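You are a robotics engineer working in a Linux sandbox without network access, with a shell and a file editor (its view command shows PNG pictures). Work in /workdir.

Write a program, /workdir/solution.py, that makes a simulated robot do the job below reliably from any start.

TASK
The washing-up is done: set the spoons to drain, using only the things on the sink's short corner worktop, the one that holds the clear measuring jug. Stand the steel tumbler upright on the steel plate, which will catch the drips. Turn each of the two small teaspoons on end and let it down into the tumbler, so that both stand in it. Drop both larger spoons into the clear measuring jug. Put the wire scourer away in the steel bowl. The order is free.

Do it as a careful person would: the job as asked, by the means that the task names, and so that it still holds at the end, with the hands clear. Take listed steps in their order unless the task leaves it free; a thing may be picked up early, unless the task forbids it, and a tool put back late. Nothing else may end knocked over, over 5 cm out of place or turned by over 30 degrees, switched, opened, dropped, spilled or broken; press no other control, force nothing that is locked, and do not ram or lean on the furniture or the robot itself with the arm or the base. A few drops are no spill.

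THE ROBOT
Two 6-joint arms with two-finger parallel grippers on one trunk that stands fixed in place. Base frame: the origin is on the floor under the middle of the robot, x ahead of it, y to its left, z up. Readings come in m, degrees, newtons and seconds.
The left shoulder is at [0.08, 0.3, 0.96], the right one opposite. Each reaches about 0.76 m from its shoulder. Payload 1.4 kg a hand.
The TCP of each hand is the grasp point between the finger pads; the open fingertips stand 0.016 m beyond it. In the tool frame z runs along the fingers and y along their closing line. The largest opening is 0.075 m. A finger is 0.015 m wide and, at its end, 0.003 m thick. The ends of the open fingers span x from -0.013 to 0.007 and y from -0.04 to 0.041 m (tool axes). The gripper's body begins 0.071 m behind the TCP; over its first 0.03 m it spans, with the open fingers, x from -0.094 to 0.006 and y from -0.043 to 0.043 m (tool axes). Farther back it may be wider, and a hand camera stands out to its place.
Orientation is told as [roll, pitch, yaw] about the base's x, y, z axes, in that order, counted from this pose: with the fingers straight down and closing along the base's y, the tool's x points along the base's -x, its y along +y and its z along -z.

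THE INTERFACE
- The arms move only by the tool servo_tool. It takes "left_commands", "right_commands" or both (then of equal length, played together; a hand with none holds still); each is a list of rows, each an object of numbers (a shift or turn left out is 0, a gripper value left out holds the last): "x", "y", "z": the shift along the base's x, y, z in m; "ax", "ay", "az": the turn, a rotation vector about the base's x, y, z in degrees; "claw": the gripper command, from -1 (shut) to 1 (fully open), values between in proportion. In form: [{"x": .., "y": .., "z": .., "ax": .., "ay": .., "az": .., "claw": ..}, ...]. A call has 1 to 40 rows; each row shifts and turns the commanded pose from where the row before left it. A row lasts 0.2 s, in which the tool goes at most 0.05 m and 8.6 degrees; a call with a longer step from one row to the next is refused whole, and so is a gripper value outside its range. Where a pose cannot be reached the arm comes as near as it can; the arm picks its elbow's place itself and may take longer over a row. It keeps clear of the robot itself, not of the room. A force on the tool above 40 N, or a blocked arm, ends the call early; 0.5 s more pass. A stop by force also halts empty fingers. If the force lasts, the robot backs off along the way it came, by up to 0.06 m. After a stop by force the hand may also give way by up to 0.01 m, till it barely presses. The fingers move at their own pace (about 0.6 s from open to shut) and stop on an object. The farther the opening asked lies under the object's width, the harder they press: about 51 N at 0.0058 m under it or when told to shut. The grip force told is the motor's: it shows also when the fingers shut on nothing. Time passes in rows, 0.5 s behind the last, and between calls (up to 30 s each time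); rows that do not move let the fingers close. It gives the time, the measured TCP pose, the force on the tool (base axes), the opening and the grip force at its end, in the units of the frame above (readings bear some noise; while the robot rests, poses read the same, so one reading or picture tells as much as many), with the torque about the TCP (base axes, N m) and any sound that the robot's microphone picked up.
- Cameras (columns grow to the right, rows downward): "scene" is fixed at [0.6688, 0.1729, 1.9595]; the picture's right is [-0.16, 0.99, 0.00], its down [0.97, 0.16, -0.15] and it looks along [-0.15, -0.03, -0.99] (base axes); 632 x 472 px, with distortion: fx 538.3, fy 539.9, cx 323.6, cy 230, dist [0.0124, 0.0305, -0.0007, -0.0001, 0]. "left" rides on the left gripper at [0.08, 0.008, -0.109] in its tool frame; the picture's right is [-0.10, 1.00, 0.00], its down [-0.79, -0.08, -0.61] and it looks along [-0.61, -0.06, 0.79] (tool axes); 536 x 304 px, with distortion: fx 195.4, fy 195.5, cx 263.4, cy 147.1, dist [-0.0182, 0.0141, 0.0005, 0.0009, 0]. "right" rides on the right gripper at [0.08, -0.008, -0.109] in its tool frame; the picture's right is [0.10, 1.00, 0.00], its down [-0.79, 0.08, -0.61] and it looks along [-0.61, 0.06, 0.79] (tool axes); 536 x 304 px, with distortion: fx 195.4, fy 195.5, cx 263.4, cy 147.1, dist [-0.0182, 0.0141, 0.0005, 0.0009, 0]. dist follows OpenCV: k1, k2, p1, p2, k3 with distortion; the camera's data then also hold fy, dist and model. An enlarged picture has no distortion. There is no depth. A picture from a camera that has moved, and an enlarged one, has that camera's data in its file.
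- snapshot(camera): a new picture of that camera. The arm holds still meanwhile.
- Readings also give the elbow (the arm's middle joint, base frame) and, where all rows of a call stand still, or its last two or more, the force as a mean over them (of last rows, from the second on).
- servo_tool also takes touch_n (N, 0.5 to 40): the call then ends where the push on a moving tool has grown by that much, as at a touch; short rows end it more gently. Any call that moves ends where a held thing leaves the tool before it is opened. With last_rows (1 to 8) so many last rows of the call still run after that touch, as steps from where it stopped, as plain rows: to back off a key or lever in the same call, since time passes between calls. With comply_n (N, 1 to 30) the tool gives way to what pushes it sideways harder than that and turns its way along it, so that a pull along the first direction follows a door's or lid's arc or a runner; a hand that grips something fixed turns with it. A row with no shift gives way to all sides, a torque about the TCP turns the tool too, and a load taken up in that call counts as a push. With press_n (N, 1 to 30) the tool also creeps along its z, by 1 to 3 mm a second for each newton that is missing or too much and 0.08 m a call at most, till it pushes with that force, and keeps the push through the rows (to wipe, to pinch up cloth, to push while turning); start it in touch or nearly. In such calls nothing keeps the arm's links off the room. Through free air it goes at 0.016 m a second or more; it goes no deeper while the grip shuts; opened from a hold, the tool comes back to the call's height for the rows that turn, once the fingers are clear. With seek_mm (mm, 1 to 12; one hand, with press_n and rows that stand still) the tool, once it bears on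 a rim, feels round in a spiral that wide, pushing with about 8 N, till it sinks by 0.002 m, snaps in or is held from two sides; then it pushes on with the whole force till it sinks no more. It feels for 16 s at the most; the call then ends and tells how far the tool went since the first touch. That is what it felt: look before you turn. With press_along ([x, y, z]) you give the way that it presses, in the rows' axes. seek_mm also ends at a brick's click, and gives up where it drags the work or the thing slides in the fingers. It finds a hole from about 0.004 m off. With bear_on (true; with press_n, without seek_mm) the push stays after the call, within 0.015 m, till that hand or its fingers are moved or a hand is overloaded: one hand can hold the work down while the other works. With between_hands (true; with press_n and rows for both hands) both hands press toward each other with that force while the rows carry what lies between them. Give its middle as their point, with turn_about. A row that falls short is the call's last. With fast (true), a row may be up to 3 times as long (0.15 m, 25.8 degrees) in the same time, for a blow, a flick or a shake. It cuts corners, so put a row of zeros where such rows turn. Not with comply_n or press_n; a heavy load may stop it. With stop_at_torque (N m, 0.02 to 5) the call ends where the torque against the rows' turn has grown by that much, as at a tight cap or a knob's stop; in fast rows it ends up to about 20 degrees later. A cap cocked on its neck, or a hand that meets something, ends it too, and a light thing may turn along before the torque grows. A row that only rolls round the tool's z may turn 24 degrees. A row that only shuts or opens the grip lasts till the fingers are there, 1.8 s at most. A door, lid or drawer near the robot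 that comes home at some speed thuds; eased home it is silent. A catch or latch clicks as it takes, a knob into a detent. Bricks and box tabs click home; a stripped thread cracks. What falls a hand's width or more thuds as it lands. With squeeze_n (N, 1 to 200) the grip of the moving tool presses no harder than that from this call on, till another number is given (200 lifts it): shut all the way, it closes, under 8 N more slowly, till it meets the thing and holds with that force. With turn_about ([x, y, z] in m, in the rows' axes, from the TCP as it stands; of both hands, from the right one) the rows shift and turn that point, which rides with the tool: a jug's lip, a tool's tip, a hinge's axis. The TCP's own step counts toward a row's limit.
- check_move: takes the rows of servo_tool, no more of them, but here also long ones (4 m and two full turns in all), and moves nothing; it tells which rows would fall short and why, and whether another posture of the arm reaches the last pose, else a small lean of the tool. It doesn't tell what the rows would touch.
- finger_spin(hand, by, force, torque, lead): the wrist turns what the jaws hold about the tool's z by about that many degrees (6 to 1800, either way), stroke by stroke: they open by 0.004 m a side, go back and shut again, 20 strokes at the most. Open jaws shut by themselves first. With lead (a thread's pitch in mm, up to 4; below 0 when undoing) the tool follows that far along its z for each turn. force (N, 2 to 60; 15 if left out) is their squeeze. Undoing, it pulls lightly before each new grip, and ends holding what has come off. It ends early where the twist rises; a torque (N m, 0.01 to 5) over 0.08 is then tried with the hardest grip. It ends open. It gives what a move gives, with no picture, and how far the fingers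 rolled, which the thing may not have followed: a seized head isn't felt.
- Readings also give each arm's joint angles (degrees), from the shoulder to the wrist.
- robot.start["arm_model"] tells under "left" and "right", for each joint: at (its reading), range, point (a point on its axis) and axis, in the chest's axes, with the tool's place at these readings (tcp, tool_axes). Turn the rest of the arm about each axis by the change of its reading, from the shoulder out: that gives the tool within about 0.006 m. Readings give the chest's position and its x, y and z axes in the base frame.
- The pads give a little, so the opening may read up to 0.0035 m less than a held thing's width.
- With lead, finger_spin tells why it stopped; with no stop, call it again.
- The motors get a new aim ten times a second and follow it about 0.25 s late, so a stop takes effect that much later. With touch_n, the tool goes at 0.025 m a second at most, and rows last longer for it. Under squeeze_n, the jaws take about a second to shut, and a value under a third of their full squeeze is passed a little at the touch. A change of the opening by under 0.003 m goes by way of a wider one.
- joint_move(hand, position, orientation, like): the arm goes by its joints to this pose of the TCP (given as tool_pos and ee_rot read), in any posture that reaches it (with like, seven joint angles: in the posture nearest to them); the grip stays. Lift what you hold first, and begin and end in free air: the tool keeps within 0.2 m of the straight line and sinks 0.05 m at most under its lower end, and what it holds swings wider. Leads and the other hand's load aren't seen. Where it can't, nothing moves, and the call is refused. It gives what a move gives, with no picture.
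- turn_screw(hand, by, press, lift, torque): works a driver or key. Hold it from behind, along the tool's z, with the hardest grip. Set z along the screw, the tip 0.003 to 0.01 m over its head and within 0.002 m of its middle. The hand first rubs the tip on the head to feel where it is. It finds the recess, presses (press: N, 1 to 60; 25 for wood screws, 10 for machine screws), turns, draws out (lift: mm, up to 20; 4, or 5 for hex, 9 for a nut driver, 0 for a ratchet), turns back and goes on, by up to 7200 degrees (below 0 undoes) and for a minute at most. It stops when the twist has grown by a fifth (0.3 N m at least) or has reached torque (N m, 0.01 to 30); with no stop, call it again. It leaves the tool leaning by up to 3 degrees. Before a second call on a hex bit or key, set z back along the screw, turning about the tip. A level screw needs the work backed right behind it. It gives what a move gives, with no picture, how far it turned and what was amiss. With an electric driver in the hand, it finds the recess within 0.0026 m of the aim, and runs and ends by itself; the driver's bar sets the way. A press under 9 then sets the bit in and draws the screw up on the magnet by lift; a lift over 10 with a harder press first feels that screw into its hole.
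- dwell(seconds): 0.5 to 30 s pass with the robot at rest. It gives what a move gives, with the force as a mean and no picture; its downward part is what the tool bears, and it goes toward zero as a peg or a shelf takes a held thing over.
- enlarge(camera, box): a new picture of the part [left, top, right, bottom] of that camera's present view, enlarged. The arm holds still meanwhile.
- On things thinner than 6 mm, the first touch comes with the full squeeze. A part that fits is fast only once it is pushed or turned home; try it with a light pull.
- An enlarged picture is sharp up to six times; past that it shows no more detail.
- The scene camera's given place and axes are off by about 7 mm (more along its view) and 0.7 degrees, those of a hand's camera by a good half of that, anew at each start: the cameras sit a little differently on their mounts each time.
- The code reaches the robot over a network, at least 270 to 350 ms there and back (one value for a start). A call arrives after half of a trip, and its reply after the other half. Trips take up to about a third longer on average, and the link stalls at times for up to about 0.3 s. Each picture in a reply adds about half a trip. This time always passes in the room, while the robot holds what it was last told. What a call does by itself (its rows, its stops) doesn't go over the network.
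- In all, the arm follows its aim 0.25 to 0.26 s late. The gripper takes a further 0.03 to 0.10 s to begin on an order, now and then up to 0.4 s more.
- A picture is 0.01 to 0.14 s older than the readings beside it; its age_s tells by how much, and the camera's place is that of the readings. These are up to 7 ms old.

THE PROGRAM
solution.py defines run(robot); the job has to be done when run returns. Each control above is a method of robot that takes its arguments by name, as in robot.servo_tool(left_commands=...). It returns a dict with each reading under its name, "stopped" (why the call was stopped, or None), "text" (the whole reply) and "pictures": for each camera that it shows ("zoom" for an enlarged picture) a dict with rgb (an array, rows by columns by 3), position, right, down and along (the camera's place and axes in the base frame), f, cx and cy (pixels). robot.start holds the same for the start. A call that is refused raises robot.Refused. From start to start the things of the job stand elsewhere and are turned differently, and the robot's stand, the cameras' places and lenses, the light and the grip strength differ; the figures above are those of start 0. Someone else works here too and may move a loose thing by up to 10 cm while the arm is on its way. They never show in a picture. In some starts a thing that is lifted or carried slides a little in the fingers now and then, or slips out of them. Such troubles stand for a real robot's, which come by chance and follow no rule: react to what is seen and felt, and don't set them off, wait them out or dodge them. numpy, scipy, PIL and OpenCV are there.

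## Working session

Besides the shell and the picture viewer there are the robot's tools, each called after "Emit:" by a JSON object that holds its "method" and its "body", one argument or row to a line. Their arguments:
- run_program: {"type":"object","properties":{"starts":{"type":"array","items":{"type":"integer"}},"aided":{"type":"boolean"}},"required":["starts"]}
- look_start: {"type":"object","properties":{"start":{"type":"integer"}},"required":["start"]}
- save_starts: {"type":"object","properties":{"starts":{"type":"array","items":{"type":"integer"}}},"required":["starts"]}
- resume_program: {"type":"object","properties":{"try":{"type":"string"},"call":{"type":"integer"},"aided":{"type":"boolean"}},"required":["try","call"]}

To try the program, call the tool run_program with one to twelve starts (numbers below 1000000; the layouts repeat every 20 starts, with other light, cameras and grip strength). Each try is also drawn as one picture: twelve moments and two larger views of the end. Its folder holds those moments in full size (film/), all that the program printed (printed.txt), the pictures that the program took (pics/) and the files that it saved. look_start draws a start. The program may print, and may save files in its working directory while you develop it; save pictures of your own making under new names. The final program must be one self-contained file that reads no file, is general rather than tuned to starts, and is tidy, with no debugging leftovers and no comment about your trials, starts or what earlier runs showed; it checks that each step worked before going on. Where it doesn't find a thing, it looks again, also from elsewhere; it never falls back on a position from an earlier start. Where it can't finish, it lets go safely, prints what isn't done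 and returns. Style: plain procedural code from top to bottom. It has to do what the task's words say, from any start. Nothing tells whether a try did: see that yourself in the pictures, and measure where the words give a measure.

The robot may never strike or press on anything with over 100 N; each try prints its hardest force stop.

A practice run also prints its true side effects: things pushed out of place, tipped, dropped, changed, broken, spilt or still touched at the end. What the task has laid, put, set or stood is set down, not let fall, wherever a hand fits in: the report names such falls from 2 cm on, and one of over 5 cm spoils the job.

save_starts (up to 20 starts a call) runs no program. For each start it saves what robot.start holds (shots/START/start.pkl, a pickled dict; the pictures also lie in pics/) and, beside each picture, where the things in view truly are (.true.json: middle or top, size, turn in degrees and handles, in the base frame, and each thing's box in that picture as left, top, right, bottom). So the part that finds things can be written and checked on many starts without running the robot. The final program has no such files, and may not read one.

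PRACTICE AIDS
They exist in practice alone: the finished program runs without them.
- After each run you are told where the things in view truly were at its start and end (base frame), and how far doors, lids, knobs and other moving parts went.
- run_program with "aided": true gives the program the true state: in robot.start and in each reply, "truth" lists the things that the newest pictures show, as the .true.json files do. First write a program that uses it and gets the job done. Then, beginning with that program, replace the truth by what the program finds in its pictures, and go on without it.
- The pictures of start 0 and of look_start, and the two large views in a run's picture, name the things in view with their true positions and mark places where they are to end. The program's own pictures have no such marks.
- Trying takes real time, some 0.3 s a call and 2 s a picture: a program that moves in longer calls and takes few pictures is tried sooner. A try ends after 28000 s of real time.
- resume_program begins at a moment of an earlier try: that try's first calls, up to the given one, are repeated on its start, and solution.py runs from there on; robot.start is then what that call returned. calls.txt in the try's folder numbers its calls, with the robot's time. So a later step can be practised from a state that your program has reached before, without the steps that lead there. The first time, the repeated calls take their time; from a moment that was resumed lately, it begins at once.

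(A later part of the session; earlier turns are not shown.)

```bash
cd /workdir; sed -n 520,1030p solution.py
```

```text
        i, j = np.unravel_index(np.argmax(values), values.shape)
        if values[i, j] <= 0:
            break
        found.append((i, j))
        values[max(i - apart, 0):i + apart + 1, max(j - apart, 0):j + apart + 1] = 0
    return found


def covered(view, points, cells=4):
    """The cells on and near the convex shape that the points span."""
    mask = np.zeros(GRID.shape[:2], np.uint8)
    hull = cv2.convexHull(np.clip(flatten(view, points.reshape(-1, 3)), -3000, 3000)[:, ::-1].astype(np.int32))
    cv2.fillConvexPoly(mask, hull, 1)
    cv2.polylines(mask, [hull], True, 1, 2 * cells + 1)
    return mask > 0


def without(view, mask):
    keep = ~mask[..., None]
    return dict(view, edges=view["edges"] * keep, lines=view["lines"] * keep, seen=view["seen"] & ~mask)


def silhouette(view, thing):
    """The cells that a thing covers."""
    kind, at = thing["kind"], thing["at"]
    if kind in LENGTHS:
        return covered(view, spoon_outline(thing)[SPOON_BOWL], 3) | covered(view, spoon_outline(thing)[~SPOON_BOWL], 3)
    if thing.get("lying"):
        return covered(view, body_points(thing))
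    foot_radius, rim_radius, height, _ = SHAPES[kind]
    mask = covered(view, np.array([ring(at, foot_radius), ring(at + height * UP, rim_radius)]))
    if kind == "jug":
        for low, high in (((0.05, -0.014, 0.03), (0.103, 0.014, 0.135)), ((-0.073, -0.02, 0.12), (-0.04, 0.02, 0.145))):
            mask |= covered(view, at + combinations(*zip(low, high)).T @ about(2, thing["yaw"]).T)
    return mask


def find_bounds(view):
    """The wall on the left, the worktop's front edge and the sink's rim on the right, each as a line."""
    bounds = {}
    for name, axis, sign, places, span in (("wall", 1, 1, (0.4, 0.71), (0.35, 0.9)),
                                           ("front", 0, -1, (0.17, 0.45), (-0.1, 0.45)),
                                           ("sink", 1, -1, (-0.24, 0.1), (0.45, 0.85))):
        place, slope = combinations(np.arange(*places, CELL), np.arange(-0.03, 0.031, 0.005))
        along = np.arange(*span, 0.005)
        across = place[:, None] + slope[:, None] * along
        cells = (vector(*((across, along) if axis == 0 else (along, across))) - CORNER) / CELL
        step = 6 * np.eye(2)[axis]
        rise = sign * (look_up(view["light"], cells + step) - look_up(view["light"], cells - step))
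        values = (sign * look_up(view["edges"][..., axis], cells) * np.clip(rise, 0, 0.8)).mean(1)
        if name == "sink":
            values *= place > place[values > 0.6 * values.max()].max() - 0.015
        bounds[name] = (place[np.argmax(values)], slope[np.argmax(values)])
    return bounds


def inside_by(bounds, name, points):
    """How far points lie on the worktop's side of one of its bounds."""
    place, slope = bounds[name]
    x, y = points[..., 0], points[..., 1]
    if name == "front":
        return x - place - slope * y
    return place + slope * x - y if name == "wall" else y - place - slope * x


def on_worktop(bounds, points, margin):
    return np.all([inside_by(bounds, name, points) > margin for name in bounds], axis=0)


def find_vessel(view, bounds, kind, foot=TOP, near=None, radius=0.0):
    """The best match for an upright vessel, anywhere or near a point."""
    rim = vessel_outline(view, kind, np.r_[view["eye"][:2], 1], foot)
    points = cell_points(view, foot + SHAPES[kind][2])
    allowed = on_worktop(bounds, points, SHAPES[kind][0] - 0.02)
    if near is not None:
        allowed &= norm(points[..., :2] - near[:2]) < radius
    values = sweep(view["lines"] if kind == "tumbler" else doubled(view["edges"]), rim - rim.mean(0), doubled(AROUND))
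    best = {"kind": kind, "at": np.zeros(3), "yaw": 0.0, "score": 0.0}
    for index in peaks(values * allowed, 8, 3):
        place = np.r_[points[index][:2], 1]
        place, score = climb(lambda p: vessel_score(view, kind, p, foot), place, [0.0012, 0.0012, 0.012])
        if score > best["score"]:
            best.update(at=np.r_[place[:2], foot], scale=place[2], score=score)
    if kind == "jug":
        best["yaw"] = find_handle(view, best)
    return best


def find_handle(view, jug):
    """The direction of the jug's handle, by its two sides and the spout opposite."""
    def sides(loop):
        match = contrast(view, flatten(view, jug["at"] + loop @ back(about(2, yaw))))
        return vector(match[:, 1:11].mean(1), match[:, 13:23].mean(1))

    yaw = np.arange(0, 360, 2) * DEG
    reach, side = np.linspace(0.064, 0.098, 12), np.linspace(0.032, -0.032, 24)
    handle = np.max([sides(np.vstack([vector(reach, -half, 0.125), vector(reach[::-1], half, 0.125)]))
                     for half in (0.0095, 0.011, 0.0125)], 0)
    spout = sides(vector(-0.072 + 0.68 * np.abs(side), side, SHAPES["jug"][2]))
    return yaw[np.argmax(handle.sum(1) + handle.min(1) + np.abs(spout).mean(1))]


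def find_bowl(view, bounds):
    """The rims of bowl and jug look equally wide from above, but the bowl's is sharper and its inside brighter."""
    def likeness(thing):
        inside = covered(view, ring(thing["at"] + SHAPES["bowl"][2] * UP, 0.9 * SHAPES["bowl"][1]), 0)
        return thing["score"] + 0.5 * view["light"][inside].mean() if thing["score"] > LEAST_SCORES["bowl"] else 0

    first = find_vessel(view, bounds, "bowl")
    return max(first, find_vessel(without(view, silhouette(view, first)), bounds, "bowl"), key=likeness)


def find_tumbler(view, bounds):
    """The best match for the tumbler, upright or on its side; in that case its two long sides are looked for."""
    best = find_vessel(view, bounds, "tumbler")
    edges = cv2.resize(view["edges"], None, fx=0.5, fy=0.5, interpolation=cv2.INTER_AREA)
    points, yaws = cell_points(view, TOP + SHAPES["tumbler"][0])[::2, ::2], np.arange(0, 360, 6) * DEG
    loops, sides = lying_outline(view, vector(*view["eye"][:2], yaws)) / 2, np.abs(AROUND[:, 1]) > 0.75
    values = np.array([sweep(edges, (loop - loop.mean(0))[sides], -outward(loop)[sides]) for loop in loops])
    for (i, j), half_turn in itertools.product(peaks(values.max(0) * on_worktop(bounds, points, 0.0), 8, 3), (0, np.pi)):
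        place = np.r_[points[i, j, :2], yaws[np.argmax(values[:, i, j])] + half_turn]
        place, score = climb(lambda p: lying_score(view, p), place, [0.003, 0.003, 2 * DEG])
        if score > best["score"]:
            best = {"kind": "tumbler", "at": np.r_[place[:2], TOP], "yaw": place[2], "lying": True, "score": score}
    return best


def wires(view):
    """For each cell, how clearly strong edges run in all directions round it."""
    ex, ey = view["edges"][..., 0], view["edges"][..., 1]
    xx, yy, xy = blur(ex * ex, 3), blur(ey * ey, 3), blur(ex * ey, 3)
    return np.clip(((xx + yy) / 2 - np.sqrt((xx - yy) ** 2 / 4 + xy ** 2) - 0.05) / 0.11, 0, 1)


def find_scourer(view, bounds):
    """The scourer is a round patch of wires."""
    distance = norm(vector(np.arange(-46, 47)[:, None], np.arange(-46, 47))) * CELL
    body, around = (distance > 0.012) & (distance < 0.035), (distance > 0.038) & (distance < 0.046)
    values = cv2.filter2D(wires(view), -1, (body / body.sum() - 0.7 * around / around.sum()).astype(np.float32))
    points = cell_points(view, TOP + 0.02)
    values *= on_worktop(bounds, points, -0.01)
    index = np.unravel_index(np.argmax(values), values.shape)
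    return {"kind": "scourer", "at": np.r_[points[index][:2], TOP], "yaw": 0.0, "score": float(values[index])}


def fit_spoon(view, kind, oval, face_down):
    """The best match for a spoon whose bowl is near a point."""
    def spoon_at(place):
        middle = vector(place[..., 0], place[..., 1], TOP) - 0.34 * LENGTHS[kind] * level(place[..., 2])
        return {"kind": kind, "at": middle, "yaw": place[..., 2], "face_down": face_down}

    place = np.r_[oval[:2], 0]
    for shifts, turns in (([-0.001, 0.001], np.arange(360)), (np.arange(-0.004, 0.005, 0.002), np.arange(-8, 9))):
        places = place + combinations(shifts, shifts, turns * DEG).T
        place = places[np.argmax(spoon_score(view, spoon_at(places)))]
    place, score = climb(lambda p: spoon_score(view, spoon_at(p)), place, [0.001, 0.001, 0.5 * DEG])
    return dict(spoon_at(place), score=score)


def handle_runs_on(view, spoon):
    """Whether two straight edges go on past the end of the handle, as on a longer spoon."""
    sides, across = np.array([-1, 1])[:, None, None], np.arange(0.001, 0.011, CELL)[:, None]
    along, axes = np.linspace(0.005, 0.03, 12), about(2, spoon["yaw"])
    cells = flatten(view, spoon["at"] + vector(-LENGTHS[spoon["kind"]] / 2 - along, sides * across, 0.005) @ axes.T)
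    return agreement(view["edges"], cells, -sides[..., None] * axes[:2, 1]).mean(-1).max(-1).min() > 0.4


def find_spoons(view, bounds, earlier, dropped):
    """The spoons that lie flat, best first: ovals are looked for, then a handle on each.

    The places of earlier spoons are tried as well. A spoon that was dropped may lie face down.
    """
    def merit(spoon):
        return spoon_score(view, spoon) * (spoon["kind"] == "spoon" or not handle_runs_on(view, spoon))

    edges = cv2.resize(view["edges"], None, fx=0.5, fy=0.5, interpolation=cv2.INTER_AREA)
    points, found, spoons = cell_points(view, TOP + 0.01)[::2, ::2], [], []
    for kind, face_down in itertools.product(LENGTHS, {False, dropped}):
        half_axes = np.array([0.16, 0.103]) * LENGTHS[kind] * (0.93 if face_down else 1)
        ovals = [AROUND[::2] * half_axes / CELL / 2 @ about(2, yaw)[:2, :2].T for yaw in np.arange(0, 180, 20) * DEG]
        values = np.max([sweep(edges, oval, -outward(oval)) for oval in ovals], 0) * on_worktop(bounds, points, -0.04)
        places = [points[index] for index in peaks(values, 12, 5)]
        places += [old["at"] + 0.34 * LENGTHS[kind] * level(old["yaw"]) for old in earlier if old["kind"] == kind]
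        found += [fit_spoon(view, kind, place, face_down) for place in places]
    found = [spoon for spoon in found if on_worktop(bounds, spoon["at"], 0.014)]
    while found := [spoon for spoon in found if spoon_score(view, spoon) > LEAST_SCORES[spoon["kind"]]]:
        best = max(found, key=merit)
        if merit(best) == 0:
            break
        spoons.append(best)
        view = dict(view, edges=view["edges"] * ~silhouette(view, best)[..., None])
    return spoons


def things_of(scene, *kinds):
    return [thing for thing in scene["things"] if thing["kind"] in kinds]


def apart_from(scene, thing):
    return dict(scene, things=[other for other in scene["things"] if other is not thing])


def unexplained(view, scene, *spared):
    """The view with the known things blanked out, but for some kinds."""
    masks = [silhouette(view, thing) for thing in scene["things"] if thing["kind"] not in spared]
    return without(view, np.any(masks, 0)) if masks else view


def lacking(scene):
    """The kinds of which a thing is neither seen nor known to be put away."""
    return [kind for kind in LEAST_SCORES
            if len(things_of(scene, kind)) + scene["put away"].get(kind, 0) < (2 if kind in LENGTHS else 1)]


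def find_things(view, scene, earlier):
    """Adds the things that a top view shows and the scene lacks."""
    bounds = scene["bounds"]
    for kind in [kind for kind in SHAPES if kind in lacking(scene)]:
        rest = unexplained(view, scene, *{"scourer": ("plate", "bowl"), "tumbler": ("plate",)}.get(kind, ()))
        find = {"bowl": find_bowl, "tumbler": find_tumbler, "scourer": find_scourer}.get(kind)
        thing = find(rest, bounds) if find else find_vessel(rest, bounds, kind)
        if thing["score"] > LEAST_SCORES[kind]:
            scene["things"].append(thing)
    light_ground = [~on_worktop(bounds, GRID, 0.0)] + [silhouette(view, plate) for plate in things_of(scene, "plate")]
    rest = dict(unexplained(view, scene, "plate"), light_ground=np.any(light_ground, 0))
    for spoon in find_spoons(rest, bounds, earlier, any("lifted" in hold for hold in scene["failed"])):
        if len(things_of(scene, spoon["kind"])) < 2:
            scene["things"].append(spoon)


def presence(view, thing):
    """How clearly a thing shows where it is expected.

    A spoon may mirror the dark gripper, and the arm may hide two thirds of a vessel's rim.
    """
    kind, at = thing["kind"], thing["at"]
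    if kind in LENGTHS:
        match, seen = spoon_match(view, thing)
        return (max(match.sum(), np.abs(match).sum() - 0.27 * seen.sum()) + 2) / (seen.sum() + 4)
    if kind == "scourer":
        spot = covered(view, ring(at + 0.025 * UP, 0.022), 0) & view["seen"]
        return (wires(view)[spot].sum() + 100) / (spot.sum() + 200)
    if thing.get("lying"):
        match = contrast(view, lying_outline(view, np.r_[at[:2], thing["yaw"]]))
    else:
        match = vessel_match(view, kind, vessel_outline(view, kind, np.r_[at[:2], thing["scale"]], at[2]))
    return np.convolve(np.tile(match, 2), np.full(32, 1 / 32)).max()


def change_in(view, earlier, vessel):
    """The area in which the vessel looks different than in an earlier view."""
    _, rim, height, _ = SHAPES[vessel["kind"]]
    mouth = covered(view, ring(vessel["at"] + height * UP, rim))
    return np.sum(norm(view["edges"] - earlier["edges"])[mouth] > 0.6) * CELL ** 2


def standing_spoon(kind, vessel, lean, first_share):
    """Points up a spoon that leans in this direction, from the edge of a vessel's floor over the opposite rim."""
    foot, rim, height, floor = SHAPES[vessel["kind"]]
    low, high = vector(-0.85 * foot, 0, floor), vector(0.92 * rim, 0, height)
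    points = low + LENGTHS[kind] * np.arange(first_share, 1.01, 0.04)[:, None] * unit(high - low)
    return vessel["at"] + points @ back(about(2, lean))


def find_lean(view, earlier, kind, vessel):
    """The direction in which a spoon leans that has come into a vessel since an earlier view."""
    leans = np.arange(0, 360, 4) * DEG
    upper_ends = flatten(view, standing_spoon(kind, vessel, leans, 0.84))
    return leans[np.argmax(look_up(blur(norm(view["edges"] - earlier["edges"]), 2), upper_ends).mean(1))]


# ---------------------------------------------------------------- looking

def look_down(robot, points):
    """A sharp top view of the area round these points, from enlarged pictures of the scene camera."""
    overview = robot.snapshot(camera="scene")["pictures"]["scene"]
    size, box = np.array(overview["rgb"].shape[1::-1]), np.array([240, 180])
    where = np.clip(project(overview, points.reshape(-1, 3)), 0, size)
    low, high = where.min(0), where.max(0)
    counts = np.maximum(np.ceil((high - low - 10) / (box - 10)), 1).astype(int)
    corners = [np.linspace(low[k], high[k] - box[k], counts[k]) if counts[k] > 1 else [(low[k] + high[k] - box[k]) / 2]
               for k in (0, 1)]
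    tiles = []
    for corner in np.clip(combinations(*corners).T, 0, size - box).astype(int):
        if np.all((where >= corner) & (where <= corner + box), 1).mean() > 0.01:
            tiles.append(robot.enlarge(camera="scene", box=np.r_[corner, corner + box].tolist())["pictures"]["zoom"])
    return join_views(overview, tiles)


def speckle(light, seen):
    """The worktop's fine pattern at an even strength, and where it shows."""
    seen = shrink(seen & (np.abs(blur(light, 1.5) - blur(light, 5)) < 0.2) & (light < np.log(160)), 3)
    pattern = (blur(light, 1) - blur_where(light, seen, 4)) * seen
    return np.clip(pattern / np.sqrt(blur_where(pattern ** 2, seen, 8) + 1e-5), -2.5, 2.5), seen


def past_fingers(arm, picture):
    """The part of a hand camera's picture that the gripper does not hide."""
    usable = np.ones(picture["rgb"].shape[:2], np.uint8)
    camera = posed(picture, *arm["mount"])
    half = arm["opening"] / 2
    parts = [combinations((-0.1, 0.012), (-0.06, 0.06), (-0.075, -0.06)).T]
    for side in (-1, 1):
        parts.append(np.array([[0.011, half - 0.003, 0.02], [0.011, half + 0.007, 0.02], [-0.06, half - 0.003, -0.015],
                               [0.011, half + 0.04, -0.055], [-0.1, half + 0.03, -0.05], [0.011, half - 0.003, -0.06],
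                               [-0.1, half - 0.003, -0.04]]) * [1, side, 1])
    for part in parts:
        cv2.fillConvexPoly(usable, cv2.convexHull(project(camera, part).astype(np.int32)), 0)
    return usable


def match_patches(pattern, picture, usable, search, half):
    """Points where patches of the worktop seem to be in a picture, and where they are in the pattern."""
    patches, seen = speckle(*rectify(picture, usable))
    rays = GRID - picture["position"]
    sharp = norm(rays) ** 2 / -rays[..., 2] / picture["f"] < 0.0035
    cover = cv2.blur((seen & sharp & (pattern != 0)).astype(np.float32), (2 * half + 1,) * 2)
    wide, pairs = half + search, []
    for i, j in 12 * np.argwhere(cover[wide:-wide - 1:12, wide:-wide - 1:12] > 0.55) + wide:
        fit = cv2.matchTemplate(pattern[i - wide:i + wide + 1, j - wide:j + wide + 1],
                                patches[i - half:i + half + 1, j - half:j + half + 1], cv2.TM_CCORR) / (2 * half + 1) ** 2
        _, best, _, (b, a) = cv2.minMaxLoc(fit)
        if best > 0.15 and 0 < min(a, b) and max(a, b) < 2 * search:
            before, after = np.array([fit[a - 1, b], fit[a, b - 1]]), np.array([fit[a + 1, b], fit[a, b + 1]])
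            shift = np.array([a, b]) - search + 0.5 * (before - after) / (before + after - 2 * best - 1e-9)
            pairs.append([GRID[i, j], GRID[i, j] + np.r_[shift * CELL, 0]])
    return np.swapaxes(np.reshape(pairs, (-1, 2, 3)), 0, 1)


def locate_camera(pattern, picture, usable):
    """The picture with its camera's place corrected by the worktop's speckle, or None."""
    def shifted(x):
        return posed(picture, picture["position"] + x[:3], turn(x[3:]) @ camera_axes(picture))

    def misfit(x):
        return np.r_[(project(shifted(x), true[kept]) - pixels[kept]).ravel(), x * [5, 5, 5, 1.25, 1.25, 1.25]]

    change = np.zeros(6)
    for search, half in ((30, 18), (8, 16), (3, 14)):
        seeming, true = match_patches(pattern, shifted(change), usable, search, half)
        if len(true) < 20:
            return None
        kept, pixels = np.ones(len(true), bool), project(shifted(change), seeming)
        if search > 10:
            kept = cv2.estimateAffine2D(seeming[:, :2] / CELL, true[:, :2] / CELL, ransacReprojThreshold=3)[1].ravel() > 0
        change = least_squares(misfit, change, loss="cauchy", x_scale=[0.01] * 3 + [0.05] * 3).x
        agreeing = np.sum(norm(project(shifted(change), true) - pixels) < 1.5)
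        if agreeing < max(12, 0.3 * len(true)):
            return None
    return shifted(change) if agreeing >= 60 else None


def fit_errors(arm):
    """Fits the arm's errors to the poses in which its camera was located, most closely to the last one."""
    joints, positions, axes = (np.array(part) for part in zip(*arm["sightings"]))
    weights = np.r_[np.ones(len(joints) - 1), 4][:, None]

    def misfit(x):
        position, R = camera_at(dict(arm, errors=x * ERROR_SIZES), joints)
        return np.r_[(weights * np.c_[(position - positions) / 0.001, turn_of(R @ back(axes)) / 0.004]).ravel(), x]

    arm["errors"] = least_squares(misfit, arm["errors"] / ERROR_SIZES, loss="soft_l1", f_scale=3).x * ERROR_SIZES


def look_from_hand(arm, pattern=None):
    """A top view from the hand's camera. Given the worktop's pattern, it also refines the arm's errors."""
    picture = arm["robot"].snapshot(camera=arm["side"])["pictures"][arm["side"]]
    usable = past_fingers(arm, picture)
    for sag in [] if pattern is None else [0] if arm["sightings"] else [4, 7, 1, -2, 10]:
        guess = camera_at(arm, arm["joints"] + sag * DEG * np.eye(6)[3])
        located = locate_camera(pattern, posed(picture, *guess), usable)
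        if located:
            arm["sightings"].append((arm["joints"], located["position"], camera_axes(located)))
            fit_errors(arm)
            break
    picture = posed(picture, *camera_at(arm, arm["joints"]))
    return make_view(picture["position"], *rectify(picture, usable))


def measure_mount(arm):
    """Corrects the camera's place on the gripper by the open fingertips, seen against the light wall."""
    side, sides = arm["side"], np.array([-1, 1])
    tips = vector(0.006, sides * (arm["opening"] / 2 + 0.0015), 0.0155)
    middle = project(posed(arm["robot"].start["pictures"][side], *arm["mount"]), tips).mean(0)
    box = np.r_[middle - [88, 50], middle + [88, 50]].astype(int).tolist()
    picture = arm["robot"].enlarge(camera=side, box=box)["pictures"]["zoom"]
    light = blur(picture["rgb"].mean(2), 0.7)
    _, parts = cv2.connectedComponents((light < 0.55 * np.median(light)).astype(np.uint8))
    pixels = []
    for half in np.array_split(np.arange(light.shape[1]), 2):
        rows, columns = np.nonzero(parts == np.argmax(np.r_[0, np.bincount(parts[-1, half])[1:]]))
        pixels.append([columns[rows <= rows.min() + 2].mean(), rows.min()])
    position, axes = arm["mount"]
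    fit = least_squares(lambda x: (project(posed(picture, position + x, axes), tips) - pixels).ravel(), np.zeros(3))
    if norm(fit.x) > 0.02 or np.abs(fit.fun).max() > 3:
        return False
    arm["mount"] = (position + fit.x, axes)
    return True


# ---------------------------------------------------------------- keeping clear

TRUNK = ((-0.2, -0.36, 0.0), (0.1, 0.36, 0.98))
NO_LOAD = np.zeros((0, 3))


def hand_shape(arm, opening, load=NO_LOAD):
    """Balls (x, y, z, radius) in the tool's frame for the gripper and its load; thin parts have no radius."""
    z = np.arange(0.016, -0.056, -0.005)
    edge = np.interp(z, [-0.05, -0.04, -0.02, 0.016], [-0.108, -0.09, -0.055, -0.013])
    outer = opening / 2 + np.interp(z, [-0.055, -0.005, 0.016], [0.033, 0.007, 0.003])
    finger = np.vstack([vector(x, y, z, 0) for x, y in ((0.007, opening / 2), (0.007, outer), (edge, opening / 2),
                                                        (edge / 2, outer))])
    body = combinations((-0.083, -0.06, -0.035, -0.01), (-0.028, 0, 0.028), (-0.082,), (0.02,)).T
    rest = [[-0.044, 0, -0.125, 0.04], [-0.044, 0, -0.166, 0.05], [0.02, 0, -0.118, 0.012], [0.05, 0, -0.118, 0.012],
            np.r_[arm["mount"][0] + [0.006, 0, -0.009], 0.022]]
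    return np.vstack([finger, finger * [1, -1, 1, 1], body, rest, np.c_[load, np.zeros(len(load))]])


def box_distance(points, low, high):
    return norm(np.maximum(np.maximum(low - points, points - high), 0))


def distance_from(thing, points, thin=False):
    """How far points are from a thing. Points marked as thin may be inside a vessel and brush a spoon there."""
    kind, local = thing["kind"], (points - thing["at"]) @ about(2, thing["yaw"])
    if kind in LENGTHS:
        local = local / LENGTHS[kind]
        return LENGTHS[kind] * np.minimum(box_distance(local, (-0.5, -0.034, 0), (0.2, 0.034, 0.1)),
                                          box_distance(local, (0.2, -0.103, 0), (0.5, 0.103, 0.1)))
    foot, rim, height, _ = SHAPES[kind]
    if thing.get("lying"):
        return box_distance(local, (-height / 2, -rim, 0), (height / 2, rim, 2 * rim))
    waist = 0.058 if kind == "bowl" else 0.6 * foot + 0.4 * rim
    beside = norm(local[..., :2]) - np.interp(local[..., 2], [0, 0.4 * height, height], [foot, waist, rim])
    above = np.maximum(local[..., 2] - height, 0)
    distance = np.hypot(np.where(thin, beside, np.maximum(beside, 0)), above)
    if kind == "jug":
        distance = np.minimum(distance, box_distance(local, (0.056, -0.014, 0.03), (0.103, 0.014, 0.137)))
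        distance = np.minimum(distance, box_distance(local, (-0.073, -0.015, 0.125), (-0.058, 0.015, 0.145)))
    if thing.get("spoons") and thin is False:
        distance = np.minimum(distance, np.hypot(np.maximum(beside - 0.02, 0), np.maximum(above - 0.035, 0)))
    elif "standing" in thing:
        gap = norm(points[..., None, :] - thing["standing"]).min(-1)
        distance = np.minimum(distance, np.where(thin, 0.004 + gap / 2, gap - 0.008))
    return distance


def clearance(arm, scene, q, shape, target=None, landing=False):
    """The least gap between the arm and the room. When landing, the thin parts may reach the worktop."""
    position, R = pose_at(arm, q)
    parts, (read_position, _) = links(arm["side"], q + joint_errors(arm["errors"], q))
    points = position[..., None, :] + np.concatenate([shape[:, :3] @ back(R), parts - read_position[..., None, :]], -2)
    radii = np.r_[shape[:, 3], 0.06, 0.055, 0.042]
    (x, y, z), sensed = np.moveaxis(points, -1, 0), radii + (0.016 if landing else 0.04)
    gaps = np.where(landing & (radii == 0), 1.0, z - TOP)
    gaps = np.minimum(gaps, np.minimum(inside_by(scene["bounds"], "wall", points), box_distance(points, *TRUNK)))
    for thing in scene["things"]:
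        reach, height = (0.11, 0.18) if thing["kind"] in ("jug", "tumbler") else (0.11, 0.05)
        near = (x - thing["at"][0]) ** 2 + (y - thing["at"][1]) ** 2 < (reach + sensed) ** 2
        near &= z < TOP + height + sensed
        if near.any():
            thin = np.broadcast_to(radii == 0, near.shape)[near] if thing is target or thing["kind"] == "plate" else False
            gaps[near] = np.minimum(gaps[near], distance_from(thing, points[near], thin))
    return (gaps - radii).min(-1)


def crowding(room, least, ample):
    """A cost that is 0 with ample room, 1 with the least, and infinite with less."""
    return np.where(room < least, np.inf, np.clip((ample - room) / (ample - least), 0, 1) ** 2)


def stretch(arm, poses):
    """A cost for moves with a nearly straight elbow, at which the joints' friction reads as a great force."""
    return crowding(joints_for(arm, poses)[..., 2].min(0), JOINT_RANGES[0, 2], 48 * DEG)


def choose(arm, scene, poses, costs, shape, target=None, least=np.inf):
    """Index and cost of the best of many short moves, given as poses by step and by move."""
    q = joints_for(arm, poses)
    costs = costs + 1.5 * crowding(spare_range(q).min(0), 0, 8 * DEG)
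    order, best = np.argsort(costs)[:np.sum(costs < least)], None
    for some in np.array_split(order, len(order) // 30 + 1):
        totals = costs[some]
        for steps in (q[-1:], q[-3:-2], q):  # two steps rule out most moves
            some, totals = some[totals < least], totals[totals < least]
            if len(some):
                gaps = clearance(arm, scene, steps[:, some], shape, target, landing=True).min(0)
                totals = costs[some] + 5 * crowding(gaps, 0.003, 0.016)
        if np.any(totals < least):
            best, least = some[np.argmin(totals)], totals.min()
    return (0, np.inf) if best is None else (best, least)


def travel(arm, scene, goal, load=NO_LOAD, rises=(0, 5, 10, 18, 30)):
    """Goes to joint angles through free air, rising on the way as far as needed. A load stays over the worktop."""
    shape, start = hand_shape(arm, arm["opening"], load), arm["joints"]
    best, least = None, np.inf
    for first, last in sorted(itertools.product(rises, repeat=2), key=sum):
        cost = 0.01 * (first + last)
        if cost >= least:
            break
        raised = [np.clip(q + rise * DEG * np.array([0, -1, 0, 1, 0, 0]), *JOINT_RANGES)
                  for q, rise in ((start, first), (goal, last))]
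        path = through(start, *raised, goal)
        gaps = clearance(arm, scene, path, shape)
        positions = pose_at(arm, path)[0]
        lengths = np.r_[0, norm(np.diff(positions, axis=0))]
        cost += 60 * np.sum(lengths * crowding(gaps, min(0.002, gaps[0] - 0.002), 0.04).clip(0, 1e6))
        if len(load):
            cost += 20 * np.sum(lengths * ~on_worktop(scene["bounds"], positions, 0.0))
```

```bash
cd /workdir; sed -n 1030,1542p solution.py
```

```text
            cost += 20 * np.sum(lengths * ~on_worktop(scene["bounds"], positions, 0.0))
        if cost < least:
            best, least = path, cost
    if least > 100:
        raise RuntimeError("there is no free way")
    follow(arm, best, STEADY if len(load) else FAST)


# ---------------------------------------------------------------- choosing grasps and releases

# Where a spoon may be gripped, as a share of its length, and which end then goes down (1 for the bowl).
SPOON_GRIPS = [(0.22, 1), (0.28, 1), (0.35, 1), (0.42, 1), (0.5, 1), (0.58, 1), (0.42, -1), (0.5, -1), (0.84, -1)]
TAPER = 4 * DEG  # the slope of the tumbler's wall


def reach_heading(arm, point):
    return bearing(point - SHOULDERS[arm["side"]])


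def body_points(thing):
    """Points on a thing where it is. The first is the middle of its foot or the end of its handle."""
    kind = thing["kind"]
    if kind in LENGTHS:
        share = np.r_[0, np.linspace(0.03, 0.97, 22), 1]
        local = np.vstack([spoon_points(kind, share, -1), spoon_points(kind, share, 1)])
    else:
        foot, rim, height, _ = SHAPES[kind]
        rings = ((0, 0.015), (0.5, 0.026), (1, 0.015)) if kind == "scourer" else ((0, foot), (0.5, foot), (1, rim))
        local = np.vstack([np.zeros(3)] + [ring(share * height * UP, radius, 12) for share, radius in rings])
        if thing.get("lying"):
            local = (local - height / 2 * UP) @ about(1, np.pi / 2 - TAPER).T + (foot + rim) / 2 * UP
    return thing["at"] + local @ about(2, thing["yaw"]).T


def make_hold(arm, scene, thing, poses, costs, width, pitch, end=-1):
    """The best of some grasps that hold a thing in the same way, across this width, or None.

    The thing's lower end is toward the tool's x, and it stands upright when the tool has the given pitch.
    """
    opening = width + 0.02 if thing["kind"] in LENGTHS else WIDEST
    above = (poses[0] - 0.07 * poses[1][..., 2], poses[1])
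    way = straight(above, poses, 4)
    index, cost = choose(arm, apart_from(scene, thing), way, costs + 12 * stretch(arm, way), hand_shape(arm, opening))
    if cost == np.inf:
        return None
    hold = {"arm": arm, "thing": thing, "cost": cost, "width": width, "opening": opening, "pitch": pitch, "end": end,
            "above": (above[0][index], above[1][index]), "grasp": (poses[0][index], poses[1][index])}
    return dict(hold, load=load_in_hand(thing, hold["grasp"]))


def load_in_hand(thing, pose):
    """The thing's points in the tool's frame, once the fingers have centred it."""
    load = (body_points(thing) - pose[0]) @ pose[1]
    if thing["kind"] in LENGTHS:
        load[:, 1] -= np.tile(load[:, 1].reshape(2, -1).mean(0), 2)
    else:
        load[:, 1] -= load[1:, 1].mean()
    return load


def spoon_holds(arm, scene, spoon):
    """Pinches from above, with the fingers tilted along the spoon and, for more reach, across it."""
    kind, holds = spoon["kind"], []
    across = np.array([0, 5, -5, 10, -10, 20, -20, 30, -30, 40, -40]) * DEG
    for (share, end), tilt in itertools.product(SPOON_GRIPS, np.arange(-40, 21, 10) * DEG):
        if share == 0.5 and end == -1 and tilt > 0:
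            continue
        pinch = spoon["at"] + about(2, spoon["yaw"]) @ spoon_points(kind, share)
        width = 2 * LENGTHS[kind] * np.interp(share, *SPOON_WIDTH)
        R = turn(across[:, None] * level(spoon["yaw"])) @ attitude(spoon["yaw"] + (end > 0) * np.pi, np.pi / 2 + tilt)
        tip = np.array([-0.003 - 0.01 * np.clip(tilt / (20 * DEG), -1, 1), 0, 0.016])
        corners = combinations((-0.013, 0.007), (-width / 2 - 0.013, width / 2 + 0.013), (0.016,)).T - tip
        lowest = (corners @ back(R))[..., 2].min(-1)
        bite = np.minimum((pinch[2] - spoon["at"][2] - 0.0005 + lowest) / -R[:, 2, 2], 0.02 if scene["failed"] else 0.009)
        positions = pinch + bite[:, None] * R[..., 2] - R @ tip
        costs = 2 * crowding(bite, 0.003, 0.008) + np.abs(across) / (12 * DEG) + (tilt / (30 * DEG)) ** 2
        costs += 0.5 * (share > 0.7)
        holds.append(make_hold(arm, scene, spoon, (positions, R), costs, width, tilt, end))
    return holds


def round_holds(arm, scene, thing):
    """Grasps across a round thing: the scourer from any side, the tumbler from the side or, lying, from above."""
    holds, swing, width = [], np.arange(-90, 91, 10) * DEG, 0.066 if thing["kind"] == "tumbler" else 0.038
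    if thing.get("lying"):
        across = np.arange(-40, 41, 10) * DEG
        costs = np.abs(across) / (30 * DEG)
        for end, tilt, along in itertools.product((-1, 1), np.arange(-30, 31, 10) * DEG, (-0.01, 0.01, 0.02)):
            R = turn(across[:, None] * level(thing["yaw"])) @ attitude(thing["yaw"] + (end > 0) * np.pi, np.pi / 2 + tilt)
            positions = thing["at"] + along * level(thing["yaw"]) + 0.032 * UP + 0.004 * R[..., 2]
            holds.append(make_hold(arm, scene, thing, (positions, R), costs, width, tilt + TAPER, end))
        return holds
    if thing["kind"] == "tumbler":
        choices = itertools.product(np.arange(10, 46, 5) * DEG, (0.055, 0.065, 0.075))
    else:
        choices = itertools.product(np.arange(40, 91, 10) * DEG, (SHAPES["scourer"][2] / 2,))
    for pitch, height in choices:
        R = attitude(reach_heading(arm, thing["at"]) + swing, pitch)
        positions = thing["at"] + height * UP + R @ ([0, 0, 0.004] if thing["kind"] == "tumbler" else [-0.003, 0, -0.009])
        holds.append(make_hold(arm, scene, thing, (positions, R), (swing / (40 * DEG)) ** 2, width, pitch))
    return holds


def lower_end(hold):
    return hold["load"][len(hold["load"]) // 2 - 1 if hold["end"] > 0 else 0] * [1, 0, 1]


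def release_choices(kind, target):
    """Ways to put a load down, and their costs.

    A way is the hand's swing from the arm's line, the load's lean at the end and what it lacks of that at the entry,
    how far it stays short of the target's middle and aside from it, and the height at which it is let go.
    """
    swings = np.array([0, 15, -15, 35, -35]) * DEG
    if kind == "tumbler":
        ways = combinations(swings, [0], [0], np.arange(0, 0.041, 0.01), [0], [-0.002])
        return ways, (ways[3] / 0.035) ** 2
    if kind == "scourer":
        ways = combinations(swings, np.arange(-40, 21, 4) * DEG, [0, 5 * DEG], np.arange(-0.016, 0.03, 0.008), [0],
                            [0.002, 0.005, 0.008, 0.011, 0.015, 0.02, 0.026, 0.032])
        return ways, (ways[1] / (30 * DEG)) ** 2 + ways[2] + (ways[3] / 0.02) ** 2 + (ways[5] / 0.007) ** 2
    room, height = SHAPES[target["kind"]][0] - 0.012, 0.012 if kind == "teaspoon" else 0.02
    ways = combinations(swings, np.arange(-24, 31, 6) * DEG, [0, 0.7], room * np.array([0, 0.35, 0.7, 1, -0.35]),
                        room * np.array([0, 0.55, -0.55] if target.get("spoons") else [0]),
                        height * np.array([0.5, 1, 1.6, 2.4]))
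    costs = (ways[1] / (20 * DEG) - 0.6) ** 2 + 0.2 * ways[2] + 0.2 * (ways[3] < 0) + 0.3 * (ways[4] != 0)
    costs += (ways[5] / height) ** 2
    ways[2] *= ways[1]
    return ways, costs


def plan_release(hold, scene, target, least=np.inf):
    """The poses between which the load is lowered into or onto its target, and their cost."""
    arm, kind = hold["arm"], hold["thing"]["kind"]
    _, _, height, floor = SHAPES[target["kind"]]
    (swing, lean, lacks, short, aside, fall), costs = release_choices(kind, target)
    heading = reach_heading(arm, target["at"]) + swing
    R = attitude(heading, hold["pitch"] + np.array([lean - lacks, lean]))
    offset = short[:, None] * level(heading) + aside[:, None] * level(heading + np.pi / 2)
    plumb = (short[:, None] > 0) & (kind not in LENGTHS)  # otherwise the entry is nearer to the middle
    positions = target["at"] - np.array([np.where(plumb, offset, 0.3 * offset), offset])
    positions -= R @ (hold["load"][1:].mean(0) if kind == "scourer" else lower_end(hold))
    heights = np.broadcast_arrays(height + (0.055 if target.get("spoons") else 0.025), floor + fall)
    positions[..., 2] = target["at"][2] + heights - (R[..., 2, :] @ hold["load"].T).min(-1)
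    if kind == "tumbler":
        costs += 100 * crowding(0.8 + short - norm(target["at"] - SHOULDERS[arm["side"]]), -1, 0.1)
    poses = straight(*zip(positions, R), 7)
    shape = hand_shape(arm, letting_go(hold), hold["load"])
    costs += (swing / (30 * DEG)) ** 2 + 4 * stretch(arm, (positions, R))
    index, cost = choose(arm, scene, poses, costs, shape, target, least)
    return list(zip(positions[:, index], R[:, index])), cost


def letting_go(hold):
    """The opening that frees the load."""
    return hold["opening"] + (0.012 if hold["thing"]["kind"] in LENGTHS and hold["end"] < 0 else 0)


def lies(thing):
    return thing["kind"] in LENGTHS or thing.get("lying")


def awkwardness(arm, thing):
    """0 for a thing that lies near and well: a spoon in line with the arm, the tumbler with its foot to the wall."""
    angle = thing["yaw"] - reach_heading(arm, thing["at"])
    distance = norm((thing["at"] - SHOULDERS[arm["side"]])[..., :2])
    askew = np.sin(angle) if thing["kind"] in LENGTHS else 2 * np.sin(angle / 2 + np.pi / 4)
    return np.abs(askew) + 10 * np.maximum(distance - 0.38, 0)


def plan_laying(hold, scene):
    """The poses between which the load is laid down on free worktop, to be easier to take, and their cost."""
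    arm, thing = hold["arm"], hold["thing"]
    heading, distance, yaw = combinations(np.arange(-60, 61, 8) * DEG, [0.3, 0.34, 0.38], np.arange(-160, 161, 20) * DEG)
    places = SHOULDERS[arm["side"]] + distance[:, None] * level(heading)
    places[:, 2] = TOP + 0.002
    R = about(2, yaw) @ hold["grasp"][1]
    positions = places + about(2, yaw) @ (hold["grasp"][0] - thing["at"])
    points = positions[:, None] + hold["load"] @ back(R)
    room = np.min([distance_from(other, points) for other in scene["things"]]
                  + [inside_by(scene["bounds"], name, points) for name in scene["bounds"]], (0, 2))
    awkward = awkwardness(arm, dict(thing, at=places, yaw=thing["yaw"] + yaw))
    costs = 3 * crowding(room, 0.01, 0.08) + 2 * norm(places - thing["at"]) + 0.1 * np.abs(yaw) + 4 * awkward
    costs[awkward > awkwardness(arm, thing) - 0.15] = np.inf
    poses = straight((positions + 0.04 * UP, R), (positions, R), 3)
    index, cost = choose(arm, scene, poses, costs, hand_shape(arm, hold["opening"], hold["load"]))
    return list(zip(poses[0][::2, index], poses[1][::2, index])), cost


def same_place(thing, other):
    return thing["kind"] == other["kind"] and norm(thing["at"] - other["at"]) < 0.005


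def setbacks(scene, hold):
    """A cost for the failures with this thing where it is, highest for those with a like grasp."""
    position, R = hold["grasp"]
    return sum(1 + 2 * (norm(position - other["grasp"][0]) < 0.008 and norm(turn_of(R @ other["grasp"][1].T)) < 6 * DEG)
               for other in scene["failed"] if same_place(hold["thing"], other["thing"]))


def can_stand(hold):
    """Whether raising the hand stands the load up: a spoon must be pinched level, the tumbler with its foot first."""
    return abs(hold["grasp"][1][2, 1]) < 0.2 if hold["thing"]["kind"] in LENGTHS else hold["end"] < 0


def plan_step(arms, scene, thing, target):
    """The best hold for bringing a thing to its target, or else for laying it where it is easier to take."""
    holds = []
    for arm in arms:
        found = (spoon_holds if thing["kind"] in LENGTHS else round_holds)(arm, scene, thing)
        holds += [dict(hold, cost=hold["cost"] + (arm["side"] == "right") + setbacks(scene, hold))
                  for hold in found if hold]
    scene, best, least = apart_from(scene, thing), None, np.inf
    for hold in sorted(holds, key=lambda hold: hold["cost"]):
        if hold["cost"] < least and can_stand(hold):
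            cost = hold["cost"] + plan_release(hold, scene, target, min(least, 35) - hold["cost"])[1]
            if cost < least:
                best, least = dict(hold, target=target, total=cost), cost
        if lies(thing) and hold["cost"] + 6 < least and awkwardness(hold["arm"], thing) > 0.5:
            cost = hold["cost"] + 6 + plan_laying(hold, scene)[1]
            if cost < least:
                best, least = dict(hold, target=None, total=cost), cost
    return best


# ---------------------------------------------------------------- getting to know the worktop

WORKTOP = vector(np.arange(0.22, 0.92, 0.02)[:, None], np.arange(-0.18, 0.66, 0.02), TOP)
TARGETS = {"scourer": "bowl", "tumbler": "plate", "spoon": "jug", "teaspoon": "tumbler"}
# Poses as heading, distance from the shoulder, height, pitch and roll.
PARKING = {"left": (-68, 0.22, 1.03, 75), "right": (-30, 0.22, 1.03, 75)}
FACING_WALL = {"left": [(-10, 0.5, 1.14, 0), (0, 0.5, 1.16, -5)], "right": [(35, 0.5, 1.14, 0), (25, 0.5, 1.16, -5)]}
OVERLOOKS = {"left": [(-25, 0.58, 1.06, 45, 90), (-10, 0.61, 1.07, 30, -90), (-10, 0.45, 1.01, 60, -40),
                      (-30, 0.42, 1.01, 75, 90), (-20, 0.36, 1.0, 45, 0), (-5, 0.36, 1.0, 78, 0)],
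             "right": [(25, 0.59, 1.06, 40, 90), (30, 0.52, 1.02, 55, 0), (35, 0.42, 1.01, 75, -60),
                       (30, 0.44, 1.01, 70, 40)]}


def attempt(action, *arguments):
    """Whether an action went through; if not, the reason is printed."""
    try:
        action(*arguments)
    except RuntimeError as trouble:
        print(f"{action.__name__}: {trouble}")
        return False
    return True


def parked(arm):
    return solve_joints(arm["side"], around_shoulder(arm, *PARKING[arm["side"]]))


def clear_the_view(arm):
    """Raises the hand from where it starts and draws it back from the worktop."""
    position, R = tool_pose(arm)
    follow(arm, through(arm["aim"], joints_for(arm, (position + 0.08 * UP, R)), parked(arm)), FAST)


def park(arm, scene):
    """Draws the hand back from the worktop, high over things whose places may have changed."""
    for rises in ((10, 18, 30), (18, 30), (0, 5)):
        if attempt(travel, arm, scene, parked(arm), NO_LOAD, rises):
            break


def calibrated(arm):
    return len(arm["sightings"]) >= 3


def at_target(scene, thing):
    return not lies(thing) and any(norm((thing["at"] - target["at"])[:2]) < 0.055
                                   for target in things_of(scene, TARGETS[thing["kind"]]))


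def count_spoons(scene, before, kind):
    """A spoon counts as put away when it has just been carried, lies nowhere, and its vessel looks different."""
    lying, count = len(things_of(scene, kind)), scene["put away"][kind]
    for vessel in things_of(scene, TARGETS[kind]):
        if before["carried"] == kind and lying < len(things_of(before, kind)):
            count += int(change_in(scene["view"], before["view"], vessel) > 60e-6)
            scene["leans"][kind] = find_lean(scene["view"], before["view"], kind, vessel)
        vessel["spoons"] = lying < 2 and kind in scene["leans"]
        if vessel["spoons"]:
            vessel["standing"] = standing_spoon(kind, vessel, scene["leans"][kind], 0.0 if kind == "spoon" else 0.6)
    scene["put away"][kind] = min(count, 2 - lying)


def survey(robot, before, hand_views=()):
    """The scene as it is now. What the scene camera does not show is looked for in the views from a hand."""
    view = look_down(robot, WORKTOP)
    scene = dict(before, view=view, things=[], carried=None, pattern=speckle(view["light"], view["seen"])[0],
                 bounds=before["bounds"] or find_bounds(view))
    for old in things_of(before, *TARGETS.values()):
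        cluttered = old["kind"] == "tumbler" and old.get("spoons")  # then its rim is too faint for a search anywhere
        vessel = find_vessel(view, scene["bounds"], old["kind"], old["at"][2], old["at"], 0.12 if cluttered else 0.015)
        if vessel["score"] > (0.7 if cluttered else 0.8) * LEAST_SCORES[old["kind"]]:
            scene["things"].append(vessel)
    find_things(view, scene, before["things"])
    for hand_view in hand_views:
        if lacking(scene):
            find_things(hand_view, scene, before["things"])
    for tumbler in things_of(scene, "tumbler"):
        tumbler["at"][2] = TOP + SHAPES["plate"][3] * at_target(scene, tumbler)
    for kind in LENGTHS:
        count_spoons(scene, before, kind)
    return scene


def look_around(arm, scene):
    """Looks with the hand's camera from many poses, which calibrates the arm, and then surveys the scene anew."""
    for place in [] if arm["sightings"] else FACING_WALL[arm["side"]]:
        if attempt(travel, arm, scene, joints_for(arm, around_shoulder(arm, *place))) and measure_mount(arm):
            break
    views = []
    for place in OVERLOOKS[arm["side"]]:
        goal = joints_for(arm, around_shoulder(arm, *place))
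        if clearance(arm, scene, goal, hand_shape(arm, WIDEST)) > 0.025 and attempt(travel, arm, scene, goal):
            view = look_from_hand(arm, scene["pattern"])
            if arm["sightings"]:
                views.append(view)
    park(arm, scene)
    return survey(arm["robot"], scene, views[::-1])


# ---------------------------------------------------------------- taking and putting

# The stops on the way to a grasp: the distance left, the step, the tolerance along the tool's axes, and the
# most corrections. There are few at the last stop, where the fingertips may touch the worktop.
APPROACH = ((0.05, STEADY, 0.004, 4), (0.035, SLOW, (0.004, 0.001, 0.01), 4), (0.012, SLOW, (0.004, 0.0015, 0.01), 4),
            (0, SLOW, (0.004, 0.003, 0.0012), 2))
LEAST_PRESENCE = {"plate": 0.3, "bowl": 0.3, "jug": 0.3, "scourer": 0.12, "tumbler": 0.2, "spoon": 0.18, "teaspoon": 0.18}


def check_place(arm, scene, thing, view=None, margin=0.0):
    """Raises RuntimeError if a thing no longer shows where it was.

    If it was missed there before and then found again, it is only hard to see past the hand.
    """
    if thing["kind"] in TARGETS.values() and not lies(thing):
        view = look_down(arm["robot"], thing["at"])
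    shows = presence(view or look_from_hand(arm), thing) > LEAST_PRESENCE[thing["kind"]] + margin
    if not shows and not any(same_place(thing, other) for other in scene["missed"]):
        scene["missed"].append(thing)
        raise RuntimeError(f"the {thing['kind']} no longer shows where it was")


def check_not_moved(arm, scene, vessel):
    """Raises RuntimeError if a vessel, which the hand may well hide, shows clearly at another place."""
    view = unexplained(look_down(arm["robot"], vessel["at"]), apart_from(scene, vessel), "plate")
    motor = covered(view, ring(links(arm["side"], arm["joints"])[0][2], 0.05))
    view = dict(view, lines=view["lines"] * ~motor[..., None])  # the wrist's motor has the tumbler's outline
    found = find_vessel(view, scene["bounds"], vessel["kind"], vessel["at"][2], vessel["at"], 0.12)
    if (found["score"] > LEAST_SCORES[vessel["kind"]] and norm(found["at"] - vessel["at"]) > 0.015
            and presence(view, vessel) < 0.4):
        raise RuntimeError(f"the {vessel['kind']} has been moved")


def loaded(hold):
    return "lifted" in hold and 0.002 < hold["arm"]["opening"] < hold["opening"] - 0.003


def come_near(hold, scene):
    """Brings the hand before the thing. The tumbler tips easily, so the hand comes down to it while watching it."""
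    arm, thing, (position, R) = hold["arm"], hold["thing"], hold["above"]
    stops = [(position + rise * UP, R) for rise in (0.085, 0.055, 0.03) if thing["kind"] == "tumbler" and not lies(thing)]
    stops = [pose for pose in stops if spare_range(joints_for(arm, pose)) > 0] + [hold["above"]]
    travel(arm, scene, joints_for(arm, stops[0]))
    for pose in stops[1:]:
        check_place(arm, scene, thing, margin=0.2)
        slide_to(arm, pose, 1.5 * SLOW)


def take(hold, scene):
    """Approaches the thing while watching it, grips it and lifts it."""
    arm, thing = hold["arm"], hold["thing"]
    thing["spoons"] = False  # the usual berth round spoons in a vessel can't be kept when the vessel is gripped
    come_near(hold, scene)
    set_opening(arm, hold["opening"])
    view = look_from_hand(arm, scene["pattern"])
    position, R = hold["grasp"]
    for short, step, tolerance, tries in APPROACH:
        check_place(arm, scene, thing, view)
        pose, view = (position - short * R[:, 2], R), None
        slide_to(arm, pose, step)
        settle(arm, pose, tolerance, tries)
        if norm(tool_pose(arm)[0] - pose[0]) > 0.012:
            raise RuntimeError("something is in the fingers' way")
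    set_opening(arm, 0)
    if abs(arm["opening"] - hold["width"]) > 0.002 + 0.15 * hold["width"]:
        raise RuntimeError(f"the fingers did not close on the {thing['kind']} as meant")
    position, R = hold["gripped"] = tool_pose(arm)
    hold["load"], scene["carried"] = load_in_hand(thing, hold["gripped"]), thing["kind"]
    hold["lifted"] = (position + 0.035 * UP - 0.012 * level(reach_heading(arm, position)), R)
    slide_to(arm, hold["lifted"], SLOW)


def put(hold, scene):
    """Carries the load to its target, or to a free place, lowers it and lets go."""
    arm, thing, target = hold["arm"], hold["thing"], hold["target"]
    (entry, end), cost = plan_release(hold, scene, target) if target else plan_laying(hold, scene)
    if cost == np.inf:
        raise RuntimeError("the load can't be put down as it is held")
    travel(arm, scene, joints_for(arm, entry), hold["load"])
    hold["entry"] = entry
    settle(arm, entry, 0.003)
    if target:
        check_place(arm, scene, target)
    lower(arm, end)
    if target:
        check_not_moved(arm, scene, target)
    position, R = tool_pose(arm)
    points = position + hold["load"] @ R.T
    highest = 0.05 if thing["kind"] != "spoon" else 0.105 if hold["end"] > 0 else 0.08
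    if points[:, 2].min() > TOP + highest:
        raise RuntimeError("the load does not go down")
    if not loaded(hold):
        raise RuntimeError("the load has left the fingers")
    if target and thing["kind"] in LENGTHS:
        target["spoons"] = True
    elif target:
        thing["at"] = np.r_[points[0, :2], TOP + SHAPES[target["kind"]][3]]
    set_opening(arm, letting_go(hold))


def put_back(hold, scene):
    """Lowers the load to where it was taken."""
    arm = hold["arm"]
    if "entry" in hold:
        slide_to(arm, hold.pop("entry"), SLOW)
    if norm(tool_pose(arm)[0] - hold["lifted"][0]) > 0.045:
        travel(arm, scene, joints_for(arm, hold["lifted"]), hold["load"], (18, 30))
    lower(arm, (hold["gripped"][0] + 0.001 * UP, hold["gripped"][1]))


def withdraw(hold):
    """Opens the fingers and draws them back along themselves, and upward."""
    arm = hold["arm"]
    if arm["opening"] < hold["opening"] - 0.003:
        set_opening(arm, hold["opening"])
    position, R = tool_pose(arm)
    behind, rise = combinations((0.06, 0.04, 0.02, 0), (0.01, 0.03, 0.06))
    ends = position - behind[:, None] * R[:, 2] + rise[:, None] * UP
    costs = 50 * np.abs(behind - 0.06) + (10 if "lifted" in hold else -10) * rise
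    costs += 9 * (spare_range(joints_for(arm, (ends, R[None]))) < -3 * DEG)
    slide_to(arm, (ends[np.argmin(costs)], R), 1.5 * SLOW)
    set_opening(arm, WIDEST)


def carry_out(hold, scene):
    """Moves one thing. After any trouble it is put back, if it is still held, and the hand comes free."""
    rest = apart_from(scene, hold["thing"])
    if not (attempt(take, hold, scene) and attempt(put, hold, rest)):
        scene["failed"].append(hold)
        for _ in range(3):
            if not loaded(hold) or attempt(put_back, hold, rest):
                break
    for _ in range(3):
        if attempt(withdraw, hold):
            break


# ---------------------------------------------------------------- the job

# The tumbler is carried empty, and spoons that stand in the jug may bar the way to the bowl.
WAITS_FOR = {"teaspoon": "tumbler", "spoon": "scourer"}


def pending(scene):
    """What is still to be moved. A spoon that will go in bowl first leads, since it leaves more room in the jug."""
    things = sorted(scene["things"], key=lambda thing: thing["kind"] == "spoon" and np.cos(thing["yaw"]))
    return [thing for kind in TARGETS for thing in things if thing["kind"] == kind and not at_target(scene, thing)]


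def next_hold(arms, scene):
    """The first thing that is easy to take, or else the easiest."""
    things, best, least = pending(scene), None, np.inf
    for thing in things:
        waits = any(other["kind"] == WAITS_FOR.get(thing["kind"]) for other in things)
        for target in things_of(scene, TARGETS[thing["kind"]]):
            if lies(target) or 20 * waits >= least:
                continue
            hold = plan_step(arms if thing["kind"] == "scourer" else arms[:1], scene, thing, target)
            if hold and hold["total"] < 4 and not waits:
                return hold
            if hold and hold["total"] + 20 * waits < least:
                best, least = hold, hold["total"] + 20 * waits
    return best


def run(robot):
    arms = [make_arm(robot, side) for side in ("left", "right")]
    for arm in arms:
        attempt(clear_the_view, arm)
    scene = survey(robot, {"bounds": None, "things": [], "put away": dict.fromkeys(LENGTHS, 0), "leans": {},
                           "carried": None, "failed": [], "missed": []})
    for _ in range(30):
        if lacking(scene) or not calibrated(arms[0]):
            scene = look_around(arms[0], scene)
        hold = next_hold(arms, scene)
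        if not hold:
            break
        if calibrated(hold["arm"]):
            carry_out(hold, scene)
            park(hold["arm"], scene)
            scene = survey(robot, scene)
        else:
            scene = look_around(hold["arm"], scene)
    for thing in pending(scene):
        print(f"Not done: the {thing['kind']} has not been brought to the {TARGETS[thing['kind']]}.")
    for kind in lacking(scene):
        print(f"Not done: a {kind} could not be found.")
    if not pending(scene) and not lacking(scene):
        print("The job is done.")
```

```bash
cd /workdir; grep -n -i -E "truth|open\(|imwrite|imread|pickle|np\.load|np\.save|debug|todo|start [0-9]" solution.py; python3 -m py_compile solution.py && echo compiles; for d in runs/044* runs/045*; do cmp -s $d/solution.py solution.py && echo -n "same " || echo -n "DIFF($d) "; done; echo; grep -n -i "left the tool" runs/044_start204/calls.txt runs/044_start209/calls.txt runs/045_start211/calls.txt | cut -c1-300
```

```text
compiles
same same same same same same same same same same same same same same same same same same same same 
```

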